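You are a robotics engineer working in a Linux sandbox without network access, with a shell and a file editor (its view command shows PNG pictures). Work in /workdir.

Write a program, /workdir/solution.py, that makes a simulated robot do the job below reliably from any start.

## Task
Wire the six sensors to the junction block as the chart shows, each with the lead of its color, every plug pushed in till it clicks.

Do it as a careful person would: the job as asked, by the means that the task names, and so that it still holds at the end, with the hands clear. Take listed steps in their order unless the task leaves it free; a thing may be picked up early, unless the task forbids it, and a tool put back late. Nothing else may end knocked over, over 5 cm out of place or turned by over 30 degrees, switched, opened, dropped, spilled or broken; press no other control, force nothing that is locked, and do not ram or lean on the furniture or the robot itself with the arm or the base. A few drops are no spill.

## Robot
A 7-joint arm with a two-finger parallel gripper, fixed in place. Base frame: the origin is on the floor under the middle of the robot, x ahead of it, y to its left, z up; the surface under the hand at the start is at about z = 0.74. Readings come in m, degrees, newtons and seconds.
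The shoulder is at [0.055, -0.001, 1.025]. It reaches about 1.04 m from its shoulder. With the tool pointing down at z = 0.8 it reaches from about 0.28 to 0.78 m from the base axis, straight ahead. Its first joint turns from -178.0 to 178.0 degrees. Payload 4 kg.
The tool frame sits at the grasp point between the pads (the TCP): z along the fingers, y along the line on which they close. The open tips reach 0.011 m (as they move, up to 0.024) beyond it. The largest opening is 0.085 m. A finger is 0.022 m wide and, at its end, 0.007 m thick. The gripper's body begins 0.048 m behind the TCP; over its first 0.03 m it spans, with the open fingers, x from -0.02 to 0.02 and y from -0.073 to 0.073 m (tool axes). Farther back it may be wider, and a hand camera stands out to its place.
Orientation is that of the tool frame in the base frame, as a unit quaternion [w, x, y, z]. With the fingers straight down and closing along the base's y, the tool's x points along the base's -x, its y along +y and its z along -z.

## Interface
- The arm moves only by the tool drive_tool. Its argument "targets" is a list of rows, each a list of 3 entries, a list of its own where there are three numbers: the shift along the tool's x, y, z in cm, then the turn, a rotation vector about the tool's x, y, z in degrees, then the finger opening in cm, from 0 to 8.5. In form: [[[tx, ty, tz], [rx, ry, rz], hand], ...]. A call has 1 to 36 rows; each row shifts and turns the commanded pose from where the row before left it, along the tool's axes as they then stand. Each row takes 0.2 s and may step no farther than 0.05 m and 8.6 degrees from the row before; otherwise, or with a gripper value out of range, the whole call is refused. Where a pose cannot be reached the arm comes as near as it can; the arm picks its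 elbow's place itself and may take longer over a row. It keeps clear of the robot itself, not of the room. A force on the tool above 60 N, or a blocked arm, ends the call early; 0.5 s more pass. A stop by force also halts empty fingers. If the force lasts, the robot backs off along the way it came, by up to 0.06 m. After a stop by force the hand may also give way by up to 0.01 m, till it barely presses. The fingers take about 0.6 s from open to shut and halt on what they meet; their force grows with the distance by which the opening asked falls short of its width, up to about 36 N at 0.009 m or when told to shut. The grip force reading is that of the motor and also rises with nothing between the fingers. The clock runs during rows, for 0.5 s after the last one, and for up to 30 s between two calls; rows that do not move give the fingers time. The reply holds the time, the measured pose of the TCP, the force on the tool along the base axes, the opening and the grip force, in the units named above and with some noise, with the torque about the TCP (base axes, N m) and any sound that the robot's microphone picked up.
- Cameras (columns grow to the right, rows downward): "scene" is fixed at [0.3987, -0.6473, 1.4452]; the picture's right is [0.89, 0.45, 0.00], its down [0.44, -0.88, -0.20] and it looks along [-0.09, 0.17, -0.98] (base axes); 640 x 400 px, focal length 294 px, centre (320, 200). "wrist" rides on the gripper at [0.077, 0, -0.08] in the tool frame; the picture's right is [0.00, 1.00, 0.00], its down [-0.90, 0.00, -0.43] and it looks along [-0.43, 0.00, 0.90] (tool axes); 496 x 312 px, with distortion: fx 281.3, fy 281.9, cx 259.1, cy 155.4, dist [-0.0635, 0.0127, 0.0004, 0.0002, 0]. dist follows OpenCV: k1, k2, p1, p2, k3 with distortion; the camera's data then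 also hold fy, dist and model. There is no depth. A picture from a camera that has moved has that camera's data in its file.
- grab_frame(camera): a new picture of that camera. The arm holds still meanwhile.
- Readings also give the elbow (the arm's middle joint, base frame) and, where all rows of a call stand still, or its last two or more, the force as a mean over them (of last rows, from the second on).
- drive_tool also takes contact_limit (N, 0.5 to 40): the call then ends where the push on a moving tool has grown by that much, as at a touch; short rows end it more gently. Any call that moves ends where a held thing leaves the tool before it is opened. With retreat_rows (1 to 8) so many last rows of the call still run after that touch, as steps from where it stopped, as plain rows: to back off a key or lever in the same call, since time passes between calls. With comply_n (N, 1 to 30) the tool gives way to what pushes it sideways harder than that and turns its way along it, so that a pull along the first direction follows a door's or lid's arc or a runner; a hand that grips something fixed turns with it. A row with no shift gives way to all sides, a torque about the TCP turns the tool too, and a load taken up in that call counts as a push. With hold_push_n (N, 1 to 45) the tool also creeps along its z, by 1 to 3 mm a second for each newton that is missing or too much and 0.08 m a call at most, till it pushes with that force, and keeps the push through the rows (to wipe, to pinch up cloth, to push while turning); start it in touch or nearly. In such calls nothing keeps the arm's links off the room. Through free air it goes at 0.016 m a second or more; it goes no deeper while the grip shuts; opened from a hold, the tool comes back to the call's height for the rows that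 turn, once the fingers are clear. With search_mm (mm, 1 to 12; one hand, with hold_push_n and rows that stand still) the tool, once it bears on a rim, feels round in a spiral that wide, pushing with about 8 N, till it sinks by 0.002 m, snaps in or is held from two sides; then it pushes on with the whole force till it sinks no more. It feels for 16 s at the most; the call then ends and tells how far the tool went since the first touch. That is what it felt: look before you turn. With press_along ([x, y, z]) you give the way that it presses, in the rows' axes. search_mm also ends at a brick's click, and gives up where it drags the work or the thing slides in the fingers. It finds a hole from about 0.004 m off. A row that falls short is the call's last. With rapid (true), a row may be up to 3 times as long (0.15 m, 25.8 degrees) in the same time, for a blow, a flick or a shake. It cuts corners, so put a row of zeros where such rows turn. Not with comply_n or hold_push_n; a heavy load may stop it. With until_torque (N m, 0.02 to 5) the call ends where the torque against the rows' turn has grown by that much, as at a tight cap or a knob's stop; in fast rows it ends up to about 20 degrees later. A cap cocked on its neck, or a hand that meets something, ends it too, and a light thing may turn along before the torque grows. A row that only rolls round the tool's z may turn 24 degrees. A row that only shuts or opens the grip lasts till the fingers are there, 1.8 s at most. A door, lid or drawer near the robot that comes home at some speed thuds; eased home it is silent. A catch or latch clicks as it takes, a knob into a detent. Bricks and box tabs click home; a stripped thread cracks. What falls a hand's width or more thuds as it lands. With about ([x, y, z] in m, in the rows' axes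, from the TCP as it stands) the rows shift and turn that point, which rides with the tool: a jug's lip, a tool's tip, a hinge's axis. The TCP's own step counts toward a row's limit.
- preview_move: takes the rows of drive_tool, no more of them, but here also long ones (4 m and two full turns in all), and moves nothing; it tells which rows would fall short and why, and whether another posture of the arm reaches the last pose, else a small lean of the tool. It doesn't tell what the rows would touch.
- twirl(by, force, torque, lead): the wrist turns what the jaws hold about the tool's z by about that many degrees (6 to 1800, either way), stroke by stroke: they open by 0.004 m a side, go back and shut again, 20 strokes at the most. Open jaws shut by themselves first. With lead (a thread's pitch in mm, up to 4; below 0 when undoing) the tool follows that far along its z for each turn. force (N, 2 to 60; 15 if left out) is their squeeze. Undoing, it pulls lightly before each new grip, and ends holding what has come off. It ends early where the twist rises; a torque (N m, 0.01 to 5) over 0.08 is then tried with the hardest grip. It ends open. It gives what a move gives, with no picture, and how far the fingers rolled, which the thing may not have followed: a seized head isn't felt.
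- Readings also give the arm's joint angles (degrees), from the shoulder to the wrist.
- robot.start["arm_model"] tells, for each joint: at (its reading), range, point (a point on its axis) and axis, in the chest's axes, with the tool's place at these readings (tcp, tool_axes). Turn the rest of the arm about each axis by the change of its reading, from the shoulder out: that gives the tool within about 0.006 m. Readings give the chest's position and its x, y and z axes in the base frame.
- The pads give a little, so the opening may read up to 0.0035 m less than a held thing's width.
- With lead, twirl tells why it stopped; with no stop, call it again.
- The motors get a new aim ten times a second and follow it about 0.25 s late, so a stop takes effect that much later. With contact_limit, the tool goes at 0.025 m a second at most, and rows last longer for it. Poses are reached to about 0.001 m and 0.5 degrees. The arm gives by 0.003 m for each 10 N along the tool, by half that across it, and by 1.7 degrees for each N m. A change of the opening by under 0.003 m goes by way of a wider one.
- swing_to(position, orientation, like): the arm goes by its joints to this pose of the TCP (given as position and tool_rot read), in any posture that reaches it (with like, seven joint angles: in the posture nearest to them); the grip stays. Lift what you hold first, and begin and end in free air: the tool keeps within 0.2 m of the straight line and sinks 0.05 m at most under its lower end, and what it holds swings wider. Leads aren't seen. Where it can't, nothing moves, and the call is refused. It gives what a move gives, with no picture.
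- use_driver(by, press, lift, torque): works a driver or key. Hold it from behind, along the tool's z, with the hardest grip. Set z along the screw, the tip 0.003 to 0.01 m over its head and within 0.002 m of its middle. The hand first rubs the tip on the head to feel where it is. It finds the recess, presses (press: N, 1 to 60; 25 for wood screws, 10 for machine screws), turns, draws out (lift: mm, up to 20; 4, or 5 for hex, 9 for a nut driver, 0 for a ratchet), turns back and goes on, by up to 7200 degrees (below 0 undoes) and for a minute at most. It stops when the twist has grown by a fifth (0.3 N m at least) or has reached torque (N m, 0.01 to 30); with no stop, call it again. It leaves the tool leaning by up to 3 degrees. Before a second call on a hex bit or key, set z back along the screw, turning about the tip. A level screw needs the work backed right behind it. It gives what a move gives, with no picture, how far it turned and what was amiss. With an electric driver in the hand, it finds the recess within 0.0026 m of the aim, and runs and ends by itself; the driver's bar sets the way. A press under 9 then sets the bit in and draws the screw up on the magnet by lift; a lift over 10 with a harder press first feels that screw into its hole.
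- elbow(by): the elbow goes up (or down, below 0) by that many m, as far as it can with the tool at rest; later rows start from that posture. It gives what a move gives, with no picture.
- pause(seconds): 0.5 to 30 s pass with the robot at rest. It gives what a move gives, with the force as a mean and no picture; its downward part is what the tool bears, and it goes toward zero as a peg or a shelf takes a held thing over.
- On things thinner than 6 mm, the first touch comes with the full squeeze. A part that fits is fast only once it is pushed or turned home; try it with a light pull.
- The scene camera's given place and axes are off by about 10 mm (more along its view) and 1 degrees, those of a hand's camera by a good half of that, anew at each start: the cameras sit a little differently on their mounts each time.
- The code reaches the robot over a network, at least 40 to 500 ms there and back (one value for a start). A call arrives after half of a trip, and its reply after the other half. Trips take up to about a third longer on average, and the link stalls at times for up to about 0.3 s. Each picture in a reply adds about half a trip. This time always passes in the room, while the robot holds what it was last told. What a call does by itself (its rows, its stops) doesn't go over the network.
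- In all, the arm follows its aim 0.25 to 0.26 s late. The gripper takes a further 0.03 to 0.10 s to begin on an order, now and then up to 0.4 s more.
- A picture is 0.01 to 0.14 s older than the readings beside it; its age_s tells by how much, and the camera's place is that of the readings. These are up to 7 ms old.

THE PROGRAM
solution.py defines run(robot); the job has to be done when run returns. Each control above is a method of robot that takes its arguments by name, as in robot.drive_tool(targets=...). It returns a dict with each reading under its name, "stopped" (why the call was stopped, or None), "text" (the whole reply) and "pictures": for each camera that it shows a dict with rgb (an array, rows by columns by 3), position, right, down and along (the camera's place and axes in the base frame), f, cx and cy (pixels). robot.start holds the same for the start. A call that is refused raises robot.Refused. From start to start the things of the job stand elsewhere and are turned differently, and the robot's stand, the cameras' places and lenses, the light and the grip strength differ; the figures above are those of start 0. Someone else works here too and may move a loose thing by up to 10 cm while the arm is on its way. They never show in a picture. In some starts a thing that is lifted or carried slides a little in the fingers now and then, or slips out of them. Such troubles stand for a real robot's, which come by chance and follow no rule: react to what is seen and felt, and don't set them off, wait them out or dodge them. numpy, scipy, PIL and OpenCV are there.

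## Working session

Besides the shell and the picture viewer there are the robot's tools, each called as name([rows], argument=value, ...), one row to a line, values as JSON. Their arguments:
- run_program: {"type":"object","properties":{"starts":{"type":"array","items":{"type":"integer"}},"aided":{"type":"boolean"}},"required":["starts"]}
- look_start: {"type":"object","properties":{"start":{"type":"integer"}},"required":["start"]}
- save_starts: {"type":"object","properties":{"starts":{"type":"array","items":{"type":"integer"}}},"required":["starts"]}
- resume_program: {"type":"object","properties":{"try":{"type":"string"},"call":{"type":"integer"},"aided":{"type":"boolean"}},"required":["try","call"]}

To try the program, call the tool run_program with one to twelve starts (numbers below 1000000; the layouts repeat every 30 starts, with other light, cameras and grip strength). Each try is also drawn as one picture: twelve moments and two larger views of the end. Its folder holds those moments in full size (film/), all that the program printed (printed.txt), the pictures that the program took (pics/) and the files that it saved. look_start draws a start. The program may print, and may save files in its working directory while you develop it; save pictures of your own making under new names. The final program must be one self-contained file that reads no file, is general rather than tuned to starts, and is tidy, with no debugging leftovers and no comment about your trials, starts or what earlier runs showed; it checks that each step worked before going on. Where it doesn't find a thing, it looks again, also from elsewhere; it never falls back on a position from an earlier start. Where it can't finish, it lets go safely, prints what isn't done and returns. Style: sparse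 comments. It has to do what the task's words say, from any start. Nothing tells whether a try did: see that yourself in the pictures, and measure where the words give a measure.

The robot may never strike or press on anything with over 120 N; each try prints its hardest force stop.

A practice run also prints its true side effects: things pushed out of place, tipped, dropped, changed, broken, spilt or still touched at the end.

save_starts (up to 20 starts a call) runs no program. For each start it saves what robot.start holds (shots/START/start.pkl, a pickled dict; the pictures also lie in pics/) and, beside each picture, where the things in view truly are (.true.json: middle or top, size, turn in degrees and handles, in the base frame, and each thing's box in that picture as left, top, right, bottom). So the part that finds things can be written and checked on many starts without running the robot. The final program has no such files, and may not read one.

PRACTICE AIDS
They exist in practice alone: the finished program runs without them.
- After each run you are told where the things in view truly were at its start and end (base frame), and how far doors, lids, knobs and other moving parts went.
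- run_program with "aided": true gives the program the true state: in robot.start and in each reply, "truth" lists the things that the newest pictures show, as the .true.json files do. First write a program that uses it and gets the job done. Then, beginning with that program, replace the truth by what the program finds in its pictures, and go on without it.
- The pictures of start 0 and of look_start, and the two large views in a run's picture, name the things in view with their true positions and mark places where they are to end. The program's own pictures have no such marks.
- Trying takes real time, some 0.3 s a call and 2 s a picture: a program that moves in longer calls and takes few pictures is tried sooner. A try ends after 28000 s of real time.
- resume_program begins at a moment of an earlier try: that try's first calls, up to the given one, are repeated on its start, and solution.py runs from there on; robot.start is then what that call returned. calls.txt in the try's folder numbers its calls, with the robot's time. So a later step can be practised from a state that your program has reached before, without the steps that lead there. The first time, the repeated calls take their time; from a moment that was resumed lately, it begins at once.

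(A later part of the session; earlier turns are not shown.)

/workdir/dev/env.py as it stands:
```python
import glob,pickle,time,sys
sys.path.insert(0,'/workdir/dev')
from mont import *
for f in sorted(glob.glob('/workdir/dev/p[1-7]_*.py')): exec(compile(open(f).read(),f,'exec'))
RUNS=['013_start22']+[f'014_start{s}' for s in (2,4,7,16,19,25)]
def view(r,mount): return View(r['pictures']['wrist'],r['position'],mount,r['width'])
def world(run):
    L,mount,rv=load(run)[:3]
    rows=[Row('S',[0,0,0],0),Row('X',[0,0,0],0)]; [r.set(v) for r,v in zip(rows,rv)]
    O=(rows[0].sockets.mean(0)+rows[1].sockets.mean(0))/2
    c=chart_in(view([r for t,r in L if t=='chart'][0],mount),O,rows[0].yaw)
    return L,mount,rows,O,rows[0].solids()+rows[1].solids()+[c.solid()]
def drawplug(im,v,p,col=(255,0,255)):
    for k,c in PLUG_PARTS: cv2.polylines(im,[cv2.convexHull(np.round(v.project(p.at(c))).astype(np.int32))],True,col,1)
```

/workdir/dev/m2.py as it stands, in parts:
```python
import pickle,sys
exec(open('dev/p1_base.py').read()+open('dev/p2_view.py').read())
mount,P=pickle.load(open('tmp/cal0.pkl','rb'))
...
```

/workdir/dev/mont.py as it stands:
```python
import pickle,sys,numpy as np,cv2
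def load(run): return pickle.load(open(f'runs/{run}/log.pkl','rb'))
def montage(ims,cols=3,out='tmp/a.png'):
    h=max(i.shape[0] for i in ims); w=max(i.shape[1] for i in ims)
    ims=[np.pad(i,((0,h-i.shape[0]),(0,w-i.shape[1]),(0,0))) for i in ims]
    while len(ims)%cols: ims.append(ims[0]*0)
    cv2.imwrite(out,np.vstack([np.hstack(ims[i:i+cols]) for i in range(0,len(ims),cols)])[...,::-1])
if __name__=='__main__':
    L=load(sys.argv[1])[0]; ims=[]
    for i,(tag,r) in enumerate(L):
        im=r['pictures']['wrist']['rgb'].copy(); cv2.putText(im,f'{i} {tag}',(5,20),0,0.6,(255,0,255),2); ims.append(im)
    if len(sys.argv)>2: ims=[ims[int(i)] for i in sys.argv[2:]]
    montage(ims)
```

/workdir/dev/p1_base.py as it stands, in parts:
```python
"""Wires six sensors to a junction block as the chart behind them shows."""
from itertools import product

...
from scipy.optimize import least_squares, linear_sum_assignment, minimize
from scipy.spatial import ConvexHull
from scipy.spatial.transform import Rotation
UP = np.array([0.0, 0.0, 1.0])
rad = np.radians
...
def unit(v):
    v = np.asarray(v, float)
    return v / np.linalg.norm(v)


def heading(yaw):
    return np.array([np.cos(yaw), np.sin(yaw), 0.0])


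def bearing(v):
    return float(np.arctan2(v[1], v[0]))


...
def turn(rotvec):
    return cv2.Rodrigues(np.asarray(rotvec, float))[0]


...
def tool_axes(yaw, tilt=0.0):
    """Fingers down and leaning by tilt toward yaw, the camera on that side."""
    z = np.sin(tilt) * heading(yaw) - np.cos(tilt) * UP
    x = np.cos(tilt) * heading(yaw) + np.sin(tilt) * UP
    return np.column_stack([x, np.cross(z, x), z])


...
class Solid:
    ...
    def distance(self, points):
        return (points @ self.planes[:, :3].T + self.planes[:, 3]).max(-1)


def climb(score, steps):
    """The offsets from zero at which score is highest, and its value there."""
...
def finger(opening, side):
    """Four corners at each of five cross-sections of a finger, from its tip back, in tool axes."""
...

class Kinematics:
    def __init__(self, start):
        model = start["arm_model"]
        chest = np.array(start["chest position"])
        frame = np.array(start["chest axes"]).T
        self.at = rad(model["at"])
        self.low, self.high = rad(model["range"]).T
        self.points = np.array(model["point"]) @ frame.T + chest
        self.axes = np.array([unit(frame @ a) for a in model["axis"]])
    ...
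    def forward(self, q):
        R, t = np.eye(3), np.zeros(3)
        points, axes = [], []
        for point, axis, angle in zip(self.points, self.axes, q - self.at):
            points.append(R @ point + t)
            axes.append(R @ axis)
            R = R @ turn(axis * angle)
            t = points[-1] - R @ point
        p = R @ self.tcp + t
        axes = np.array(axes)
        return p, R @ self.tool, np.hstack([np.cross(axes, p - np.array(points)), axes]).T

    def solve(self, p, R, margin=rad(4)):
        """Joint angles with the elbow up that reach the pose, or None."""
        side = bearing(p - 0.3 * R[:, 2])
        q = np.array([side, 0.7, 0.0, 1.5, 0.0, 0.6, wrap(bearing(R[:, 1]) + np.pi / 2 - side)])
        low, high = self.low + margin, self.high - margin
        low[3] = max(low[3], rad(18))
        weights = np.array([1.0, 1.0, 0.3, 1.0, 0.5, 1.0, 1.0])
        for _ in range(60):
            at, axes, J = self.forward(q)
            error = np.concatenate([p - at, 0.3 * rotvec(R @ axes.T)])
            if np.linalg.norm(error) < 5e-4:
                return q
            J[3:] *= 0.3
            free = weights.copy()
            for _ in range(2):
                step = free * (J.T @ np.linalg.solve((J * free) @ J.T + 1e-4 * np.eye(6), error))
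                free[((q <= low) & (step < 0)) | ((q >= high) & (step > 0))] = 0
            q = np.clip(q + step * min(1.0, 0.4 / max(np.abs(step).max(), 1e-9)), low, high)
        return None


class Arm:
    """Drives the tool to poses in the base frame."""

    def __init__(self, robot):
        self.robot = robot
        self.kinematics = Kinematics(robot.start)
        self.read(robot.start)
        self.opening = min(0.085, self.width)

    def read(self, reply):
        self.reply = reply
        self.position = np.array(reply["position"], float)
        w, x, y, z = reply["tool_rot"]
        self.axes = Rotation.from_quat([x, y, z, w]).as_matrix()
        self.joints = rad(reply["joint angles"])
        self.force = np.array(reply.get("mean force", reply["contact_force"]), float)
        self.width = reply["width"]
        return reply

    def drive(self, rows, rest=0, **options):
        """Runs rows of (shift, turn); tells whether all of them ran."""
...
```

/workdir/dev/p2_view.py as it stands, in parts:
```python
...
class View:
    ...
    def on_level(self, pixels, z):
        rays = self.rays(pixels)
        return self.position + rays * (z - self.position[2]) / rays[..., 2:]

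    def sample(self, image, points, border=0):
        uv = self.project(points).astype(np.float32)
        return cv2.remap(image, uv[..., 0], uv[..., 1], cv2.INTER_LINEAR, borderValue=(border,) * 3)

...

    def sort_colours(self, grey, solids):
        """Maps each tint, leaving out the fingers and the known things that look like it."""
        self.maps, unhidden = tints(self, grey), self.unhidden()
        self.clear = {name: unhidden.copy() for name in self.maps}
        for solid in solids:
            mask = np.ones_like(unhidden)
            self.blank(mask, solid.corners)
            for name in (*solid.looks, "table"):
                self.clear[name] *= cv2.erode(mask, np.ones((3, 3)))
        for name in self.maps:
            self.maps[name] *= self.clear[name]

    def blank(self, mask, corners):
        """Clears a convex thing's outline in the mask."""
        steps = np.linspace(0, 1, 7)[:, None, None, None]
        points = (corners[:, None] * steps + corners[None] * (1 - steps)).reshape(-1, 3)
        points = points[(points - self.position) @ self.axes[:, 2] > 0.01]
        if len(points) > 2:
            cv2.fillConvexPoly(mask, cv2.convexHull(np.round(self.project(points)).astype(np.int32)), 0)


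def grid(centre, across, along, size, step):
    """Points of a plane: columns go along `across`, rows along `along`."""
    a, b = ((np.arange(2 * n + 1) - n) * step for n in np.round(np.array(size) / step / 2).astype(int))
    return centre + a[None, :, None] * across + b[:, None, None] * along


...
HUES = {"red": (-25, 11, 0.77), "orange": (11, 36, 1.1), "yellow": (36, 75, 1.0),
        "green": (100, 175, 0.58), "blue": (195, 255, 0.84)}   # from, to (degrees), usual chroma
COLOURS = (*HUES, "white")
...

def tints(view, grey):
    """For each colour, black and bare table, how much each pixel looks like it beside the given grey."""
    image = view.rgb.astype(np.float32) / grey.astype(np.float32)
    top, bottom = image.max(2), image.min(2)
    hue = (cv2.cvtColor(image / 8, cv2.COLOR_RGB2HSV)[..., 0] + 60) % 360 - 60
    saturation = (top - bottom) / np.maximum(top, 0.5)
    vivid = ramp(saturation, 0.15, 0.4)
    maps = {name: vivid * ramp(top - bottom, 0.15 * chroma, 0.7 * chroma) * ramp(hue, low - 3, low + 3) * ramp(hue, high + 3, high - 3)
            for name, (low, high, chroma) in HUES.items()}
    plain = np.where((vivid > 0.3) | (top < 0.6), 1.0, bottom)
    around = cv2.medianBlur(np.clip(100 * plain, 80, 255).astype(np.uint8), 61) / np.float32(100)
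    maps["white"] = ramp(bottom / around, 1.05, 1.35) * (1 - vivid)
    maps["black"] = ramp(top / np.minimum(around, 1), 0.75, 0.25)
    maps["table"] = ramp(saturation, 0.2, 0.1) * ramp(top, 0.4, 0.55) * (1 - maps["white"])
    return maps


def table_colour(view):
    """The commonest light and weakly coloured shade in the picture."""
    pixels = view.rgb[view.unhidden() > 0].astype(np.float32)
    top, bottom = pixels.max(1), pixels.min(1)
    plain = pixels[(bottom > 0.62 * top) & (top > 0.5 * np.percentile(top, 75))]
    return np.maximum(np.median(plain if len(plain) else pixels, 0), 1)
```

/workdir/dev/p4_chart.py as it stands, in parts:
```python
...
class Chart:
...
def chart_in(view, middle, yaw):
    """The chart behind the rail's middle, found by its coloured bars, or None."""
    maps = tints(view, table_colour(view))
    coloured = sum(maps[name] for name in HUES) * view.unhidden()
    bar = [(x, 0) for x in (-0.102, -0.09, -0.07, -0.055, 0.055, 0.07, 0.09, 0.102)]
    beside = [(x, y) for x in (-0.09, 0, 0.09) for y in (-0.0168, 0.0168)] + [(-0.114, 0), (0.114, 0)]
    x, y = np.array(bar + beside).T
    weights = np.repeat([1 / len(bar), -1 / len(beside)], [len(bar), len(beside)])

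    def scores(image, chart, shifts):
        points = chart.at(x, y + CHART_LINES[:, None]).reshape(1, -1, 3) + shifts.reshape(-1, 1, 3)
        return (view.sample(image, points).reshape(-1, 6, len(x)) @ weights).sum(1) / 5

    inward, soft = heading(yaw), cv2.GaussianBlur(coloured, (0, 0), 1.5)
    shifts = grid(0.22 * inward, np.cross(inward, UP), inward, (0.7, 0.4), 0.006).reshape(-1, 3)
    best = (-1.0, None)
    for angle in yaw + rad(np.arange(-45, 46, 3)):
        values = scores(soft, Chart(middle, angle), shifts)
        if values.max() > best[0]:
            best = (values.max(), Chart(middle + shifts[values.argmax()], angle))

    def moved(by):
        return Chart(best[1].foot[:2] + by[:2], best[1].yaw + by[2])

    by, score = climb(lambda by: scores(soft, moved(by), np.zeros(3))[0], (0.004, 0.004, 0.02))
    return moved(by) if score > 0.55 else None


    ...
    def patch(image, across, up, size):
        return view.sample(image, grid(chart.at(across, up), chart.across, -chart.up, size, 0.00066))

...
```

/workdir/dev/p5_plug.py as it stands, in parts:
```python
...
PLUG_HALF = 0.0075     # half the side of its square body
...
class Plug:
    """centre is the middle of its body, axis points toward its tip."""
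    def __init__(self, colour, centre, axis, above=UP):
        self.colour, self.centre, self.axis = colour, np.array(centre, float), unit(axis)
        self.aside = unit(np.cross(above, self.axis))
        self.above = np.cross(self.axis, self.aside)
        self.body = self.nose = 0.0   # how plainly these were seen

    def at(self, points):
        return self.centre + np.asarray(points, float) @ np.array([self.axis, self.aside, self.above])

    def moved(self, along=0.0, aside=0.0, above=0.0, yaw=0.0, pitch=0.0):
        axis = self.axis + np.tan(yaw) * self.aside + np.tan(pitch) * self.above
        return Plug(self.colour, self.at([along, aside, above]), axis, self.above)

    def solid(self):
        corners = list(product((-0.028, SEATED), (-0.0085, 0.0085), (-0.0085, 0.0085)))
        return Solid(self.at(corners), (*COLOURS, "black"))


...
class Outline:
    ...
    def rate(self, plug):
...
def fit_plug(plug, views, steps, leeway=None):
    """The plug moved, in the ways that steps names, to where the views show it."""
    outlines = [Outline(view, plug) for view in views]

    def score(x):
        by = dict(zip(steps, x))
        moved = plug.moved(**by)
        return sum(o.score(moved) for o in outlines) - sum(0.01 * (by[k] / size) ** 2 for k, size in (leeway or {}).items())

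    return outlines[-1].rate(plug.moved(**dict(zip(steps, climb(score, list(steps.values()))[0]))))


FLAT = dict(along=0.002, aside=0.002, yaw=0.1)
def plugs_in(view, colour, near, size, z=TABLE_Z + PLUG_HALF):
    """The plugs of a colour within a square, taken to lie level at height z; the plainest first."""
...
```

```bash
cd /workdir && python3 - <<'E'
s=open('dev/p1_base.py').read()
s=s.replace('''        return p, R @ self.tool, np.hstack([np.cross(axes, p - np.array(points)), axes]).T
''','''        return p, R @ self.tool, np.hstack([np.cross(axes, p - np.array(points)), axes]).T, points
''').replace("at, axes, J = self.forward(q)","at, axes, J, _ = self.forward(q)")
s=s.replace('''        self.read(robot.start)
''','''        self.sounds = []
        self.read(robot.start)
''').replace('''        self.width = reply["width"]
''','''        self.width = reply["width"]
        if reply.get("heard"):
            self.sounds.append(str(reply["heard"]))
''')
s=s.replace('''        self.joints = rad(reply["joint angles"])
''','')
s=s.replace('''class Kinematics:''','''def hand_balls(opening):
    """Middles (tool axes) and radii of balls that cover the fingers, the cameras and the wrist."""
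    ends = np.array([finger(opening, side) for side in (-1, 1)])
    fingers = np.concatenate([(ends[:, :-1] * s + ends[:, 1:] * (1 - s)).reshape(-1, 3) for s in (0, 0.33, 0.67, 1)])
    rest = np.array([(0, 0, -z, 0.043) for z in np.arange(0.1, 0.32, 0.035)]
                    + [(0.05, 0, -0.1, 0.022), (0.085, 0, -0.093, 0.026), (-0.055, 0, -0.13, 0.025),
                       (0.06, -0.03, -0.18, 0.028), (0.06, 0.03, -0.18, 0.028)])
    return np.vstack([fingers, rest[:, :3]]), np.concatenate([np.zeros(len(fingers)), rest[:, 3]])


def cylindrical(p, R):
    """A pose as bearing, radius, height, yaw against the bearing, and lean."""
    side = bearing(p)
    R = turn(-side * UP) @ R
    hinge = np.cross(-UP, R[:, 2])
    lean = hinge * np.arccos(np.clip(-R[2, 2], -1, 1)) / max(np.linalg.norm(hinge), 1e-9)
    return np.array([side, np.hypot(p[0], p[1]), p[2], bearing(turn(-lean) @ R[:, 0]), lean[0], lean[1]])


def route(stops):
    """Poses from stop to stop that go round the robot and keep the last joint off its limit."""
    poses = []
    for start, goal in zip(stops, stops[1:]):
        a, b = cylindrical(*start), cylindrical(*goal)
        n = int(max(np.linalg.norm(goal[0] - start[0]) / 0.035, np.abs(b - a)[3:].max() / 0.11)) + 1
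        for side, r, z, yaw, *lean in np.linspace(a, b, n + 1)[1:]:
            poses.append((r * heading(side) + z * UP, turn(side * UP) @ turn([*lean, 0]) @ tool_axes(yaw)))
    return poses


class Kinematics:''')
s=s.replace('''        return None


class Arm:''','''        return None

    def forearm(self, q):
        points = self.forward(q)[3]
        return np.linspace(points[3], points[5], 8)

    def near(self, p, R):
        """The pose itself or else one in reach that leans outward or lies nearer."""
        outward = heading(bearing(p))
        for lean, nearer in sorted(product(range(0, 61, 15), (0, 0.05, 0.1, 0.15)), key=lambda x: x[0] + 500 * x[1]):
            pose = p - nearer * outward, turn(rad(lean) * np.cross(outward, UP)) @ R
            if self.solve(*pose) is not None:
                return pose
        return p, R


class Arm:''')
open('dev/p1_base.py','w').write(s)

s=open('dev/p2_view.py').read()
old=s[s.index("    def sort_colours"):s.index("    def blank")]
s=s.replace(old,'''    def sort_colours(self, solids=()):
        """Maps each tint, leaving out the fingers and the known things that look like it."""
        unhidden = self.unhidden()
        self.clear = {name: unhidden.copy() for name in (*COLOURS, "black", "table")}
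        for solid in solids:
            mask = np.ones_like(unhidden)
            self.blank(mask, solid.corners)
            for name in (*solid.looks, "table"):
                self.clear[name] *= cv2.erode(mask, np.ones((3, 3)))
        maps = tints(self.rgb, table_colour(self.rgb[self.clear["table"] > 0] if self.clear["table"].any() else self.rgb[0]))
        self.maps = {name: image * self.clear[name] for name, image in maps.items()}

    def shows(self, points):
        return self.sample(self.clear["table"], np.reshape(points, (1, -1, 3))).min() > 0.99

''')
s=s.replace("def tints(view, grey):","def tints(rgb, grey):").replace("image = view.rgb.astype(np.float32) / grey","image = rgb.astype(np.float32) / grey")
s=s.replace('''def table_colour(view):
    """The commonest light and weakly coloured shade in the picture."""
    pixels = view.rgb[view.unhidden() > 0].astype(np.float32)
''','''def table_colour(pixels):
    """The usual shade among the light and weakly coloured pixels."""
    pixels = pixels.astype(np.float32)
''')
open('dev/p2_view.py','w').write(s)

s=open('dev/p4_chart.py').read()
s=s.replace('''    maps = tints(view, table_colour(view))
    coloured = sum(maps[name] for name in HUES) * view.unhidden()
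''','''    coloured = sum(view.maps[name] for name in HUES)
''').replace('''    maps = tints(view, table_colour(view))
    shades = np.array([[patch(maps[name]''','''    shades = np.array([[patch(view.maps[name]''')
open('dev/p4_chart.py','w').write(s)

s=open('dev/p5_plug.py').read()
s=s.replace('''        self.body = self.nose = 0.0   # how plainly these were seen
''','''        self.body = self.nose = self.fit = 0.0   # how plainly it was seen
''')
s=s.replace('''    def solid(self):
        corners''','''    def carried(self, shift, R):
        return Plug(self.colour, shift + R @ self.centre, R @ self.axis, R @ self.above)

    def solid(self):
        corners''')
s=s.replace('''    return outlines[-1].rate(plug.moved(**dict(zip(steps, climb(score, list(steps.values()))[0]))))
''','''    x, value = climb(score, list(steps.values()))
    fitted = outlines[-1].rate(plug.moved(**dict(zip(steps, x))))
    fitted.fit = value
    return fitted
''')
s+='''

def locate(first, second, views):
    """The plug that two views show at these places, or None if they can't be the same one."""
    rays = [unit(plug.centre - view.position) for plug, view in zip((first, second), views)]
    heights = TABLE_Z + PLUG_HALF + np.arange(0, 0.09, 0.001)
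    a, b = (view.position + np.outer((heights - view.position[2]) / ray[2], ray) for view, ray in zip(views, rays))
    gaps = np.linalg.norm(a - b, axis=1)
    k = np.argmin(gaps + 0.05 * (heights - heights[0]))
    if gaps[k] > 0.005 or first.axis @ second.axis < 0.9:
        return None
    flat = fit_plug(Plug(second.colour, b[0], second.axis * [1, 1, 0]), views, FLAT)
    free = fit_plug(Plug(second.colour, b[k], second.axis), views, dict(FLAT, above=0.002, pitch=0.1),
                    dict(above=0.01, pitch=0.15))
    raised = free.centre[2] - heights[0] > 0.0015 + 0.012 * abs(free.axis[2])
    return free if raised and free.fit > flat.fit + 0.04 else flat
'''
open('dev/p5_plug.py','w').write(s)
s=open('dev/env.py').read()
s=s.replace("c=chart_in(view([r for t,r in L if t=='chart'][0],mount),O,rows[0].yaw)","v=view([r for t,r in L if t=='chart'][0],mount); v.sort_colours(); c=chart_in(v,O,rows[0].yaw)")
open('dev/env.py','w').write(s)
E
cat > dev/p6_bench.py <<'E'


# ------------------------------------------------------------------- bench

class Bench:
    """What is known of the workplace; u goes along the rail to the right, v inward from the sockets."""

    CELL, SIZE = 0.00125, (1.6, 1.0)

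    def __init__(self, rows, chart):
        self.rows, self.chart = {row.kind: row for row in rows}, chart
        self.origin = np.array([*np.mean([row.sockets for row in rows], (0, 1))[:2], TABLE_Z])
        self.along = unit((rows[1].centre - rows[0].centre) * [1, 1, 0])
        self.inward = np.cross(UP, self.along)
        self.yaw = bearing(self.inward)
        self.seated = {}   # (colour, row's kind): plug
        self.loose = []
        self.cells = grid(self.place(0, 0.1, 0.004), self.along, self.inward, self.SIZE, self.CELL)
        self.layers = {name: np.zeros(self.cells.shape[:2], np.float32) for name in (*COLOURS, "table")}
        self.trust = np.zeros(self.cells.shape[:2], np.float32)

    def place(self, u, v, height=0.0):
        return self.origin + u * self.along + v * self.inward + height * UP

    def local(self, points):
        return (points - self.origin) @ np.array([self.along, self.inward, UP]).T

    def fixtures(self):
        return [solid for row in self.rows.values() for solid in row.solids()] + ([self.chart.solid()] if self.chart else [])

    def solids(self):
        return self.fixtures() + [plug.solid() for plug in self.seated.values()]

    def ends_done(self, colour):
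        return [kind for kind in self.rows if (colour, kind) in self.seated]

    def record(self, view, colours, newness):
        """Enters a view from above in the map and in the list of loose plugs."""
        rays = self.cells - view.position
        trust = (newness - 0.9 * rays[..., 2] / np.linalg.norm(rays, axis=2)) * (view.sample(view.clear["table"], self.cells) > 0.99)
        better = trust > self.trust
        self.trust[better] = trust[better]
        for name, layer in self.layers.items():
            layer[better] = view.sample(view.maps[name], self.cells)[better]
        below = view.on_level(view.centre, TABLE_Z)
        found = [plug for colour in colours for plug in plugs_in(view, colour, below, 2.2 * (view.position[2] - TABLE_Z))]
        found = [plug for plug in found if (abs(self.local(plug.centre)[:2] - [0, 0.1]) < np.array(self.SIZE) / 2).all()]
        self.loose = found + [plug for plug in self.loose if not view.shows(plug.at([(-0.025, 0, 0), (0.04, 0, 0)]))
                              and all(np.linalg.norm(plug.centre - other.centre) > 0.012 for other in found)]

    def read(self, image, points):
        cells = (self.local(points)[..., :2] - [0, 0.1] + np.array(self.SIZE) / 2) / self.CELL
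        return ndimage.map_coordinates(image, [cells[..., 1], cells[..., 0]], order=1)

    def pieces(self, colour):
        """The cells of each stretch of a lead that shows on the table."""
        labels, count = ndimage.label(self.layers[colour] > 0.25, np.ones((3, 3)))
        pieces = []
        for k, window in enumerate(ndimage.find_objects(labels), 1):
            cells = np.argwhere(labels[window] == k) + [window[0].start, window[1].start]
            if 30 < len(cells) < 5000:
                ring = np.clip(cells[::4, None] + [(-8, 0), (8, 0), (0, -8), (0, 8)], 0, np.array(labels.shape) - 1)
                if self.layers["table"][ring[..., 0], ring[..., 1]].mean() > 0.2:
                    pieces.append(cells)
        return pieces

    def covered_by(self, colour, others):
        """How often other leads cross over this one."""
        above = ndimage.maximum_filter(sum((self.layers[other] for other in others), 0 * self.trust), 3)
        count = 0
        for a, b in combinations(self.pieces(colour), 2):
            gaps, nearest = cKDTree(a).query(b)
            line = np.linspace(a[nearest[gaps.argmin()]], b[gaps.argmin()], 9)[2:-2]
            count += gaps.min() * self.CELL < 0.035 and ndimage.map_coordinates(above, line.T, order=1).mean() > 0.3
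        return count

    def untidiness(self, colour):
        """For each cell, how little bare table there is round it once this lead is lifted."""
        own = ndimage.maximum_filter(self.layers[colour], 7)
        leads = np.clip(sum(self.layers[other] for other in COLOURS if other != colour), 0, 1)
        void = ndimage.minimum_filter(np.clip(1 - self.layers["table"] - leads - own, 0, 1), 13)
        return cv2.GaussianBlur(leads, (0, 0), 16) + cv2.GaussianBlur(void, (0, 0), 28)


def clearance(poses, balls, solids):
    """For each pose, the least distance from the balls to the solids."""
    points = np.array([p + balls[0] @ R.T for p, R in poses])
    return np.min([(solid.distance(points) - balls[1]).min(1) for solid in solids], 0)


def beside_plug(view, plug, opening):
    """The shares of the fingers' room and of the plug's back that other things take up."""
    rest = np.ones_like(view.clear["table"])
    view.blank(rest, plug.at(list(product((-0.03, 0.036), (-0.009, 0.009), (-0.008, 0.009)))))
    foreign = sum(view.maps[name] for name in COLOURS if name != plug.colour)
    room = plug.at([[(s, side * t, -0.003) for s in np.linspace(-0.013, 0.013, 14) for side in (-1, 1)
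                     for t in np.linspace(0.009, opening / 2 + 0.009, 7)]])
    back = plug.at([[(s, t, PLUG_HALF) for s in np.linspace(-0.011, 0.011, 12) for t in (-0.004, 0, 0.004)]])
    return view.sample((foreign + view.maps[plug.colour]) * rest, room).mean(), view.sample(foreign, back).mean()
E
sed -i 's/^from itertools import product/from itertools import combinations, product/; s/^from scipy.spatial import ConvexHull/from scipy.spatial import ConvexHull, cKDTree/' dev/p1_base.py
cat > dev/t8.py <<'E'
from env import *
ims=[]
PAL=dict(red=(255,0,0),orange=(255,140,0),yellow=(255,255,0),green=(0,200,0),blue=(40,90,255),white=(255,255,255),table=(70,70,70))
def mapimg(B):
    im=np.clip(sum(B.layers[k][...,None]*np.array(c) for k,c in PAL.items()),0,255).astype(np.uint8)
    return im[::-1].copy()
if __name__=='__main__':
  for run in RUNS:
    L,mount,rows,O,solids=world(run); B=Bench(rows,None); t=time.time()
    for tag,r in L:
        if tag=='side': v=view(r,mount); v.sort_colours(solids); B.record(v,COLOURS,1)
    print(run,{c:(len([p for p in B.loose if p.colour==c]),len(B.pieces(c)),int(B.covered_by(c,[o for o in COLOURS if o!=c]))) for c in COLOURS},round(time.time()-t,1))
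    ims.append(cv2.resize(mapimg(B)[130:690,60:-60],None,fx=0.62,fy=0.62,interpolation=cv2.INTER_AREA))
  montage(ims[:6],2)
E
python3 dev/t8.py
```

```text
013_start22 {'red': (2, 1, 0), 'orange': (2, 1, 0), 'yellow': (2, 4, 0), 'green': (2, 1, 0), 'blue': (2, 1, 0), 'white': (2, 9, 0)} 5.3
014_start2 {'red': (2, 1, 0), 'orange': (2, 1, 0), 'yellow': (2, 6, 0), 'green': (2, 1, 0), 'blue': (2, 1, 0), 'white': (2, 10, 0)} 6.9
014_start4 {'red': (2, 3, 2), 'orange': (2, 1, 0), 'yellow': (2, 4, 1), 'green': (2, 2, 0), 'blue': (2, 1, 0), 'white': (2, 11, 0)} 8.4
014_start7 {'red': (2, 3, 2), 'orange': (2, 2, 0), 'yellow': (2, 1, 0), 'green': (2, 1, 0), 'blue': (2, 1, 0), 'white': (2, 12, 0)} 8.8
014_start16 {'red': (2, 1, 0), 'orange': (2, 1, 0), 'yellow': (2, 3, 1), 'green': (2, 1, 0), 'blue': (2, 2, 0), 'white': (2, 16, 3)} 4.4
014_start19 {'red': (2, 1, 0), 'orange': (2, 1, 0), 'yellow': (2, 2, 0), 'green': (2, 2, 0), 'blue': (2, 3, 0), 'white': (2, 14, 0)} 4.7
014_start25 {'red': (2, 2, 0), 'orange': (2, 1, 0), 'yellow': (2, 4, 0), 'green': (2, 1, 0), 'blue': (2, 1, 0), 'white': (2, 14, 2)} 4.6
```

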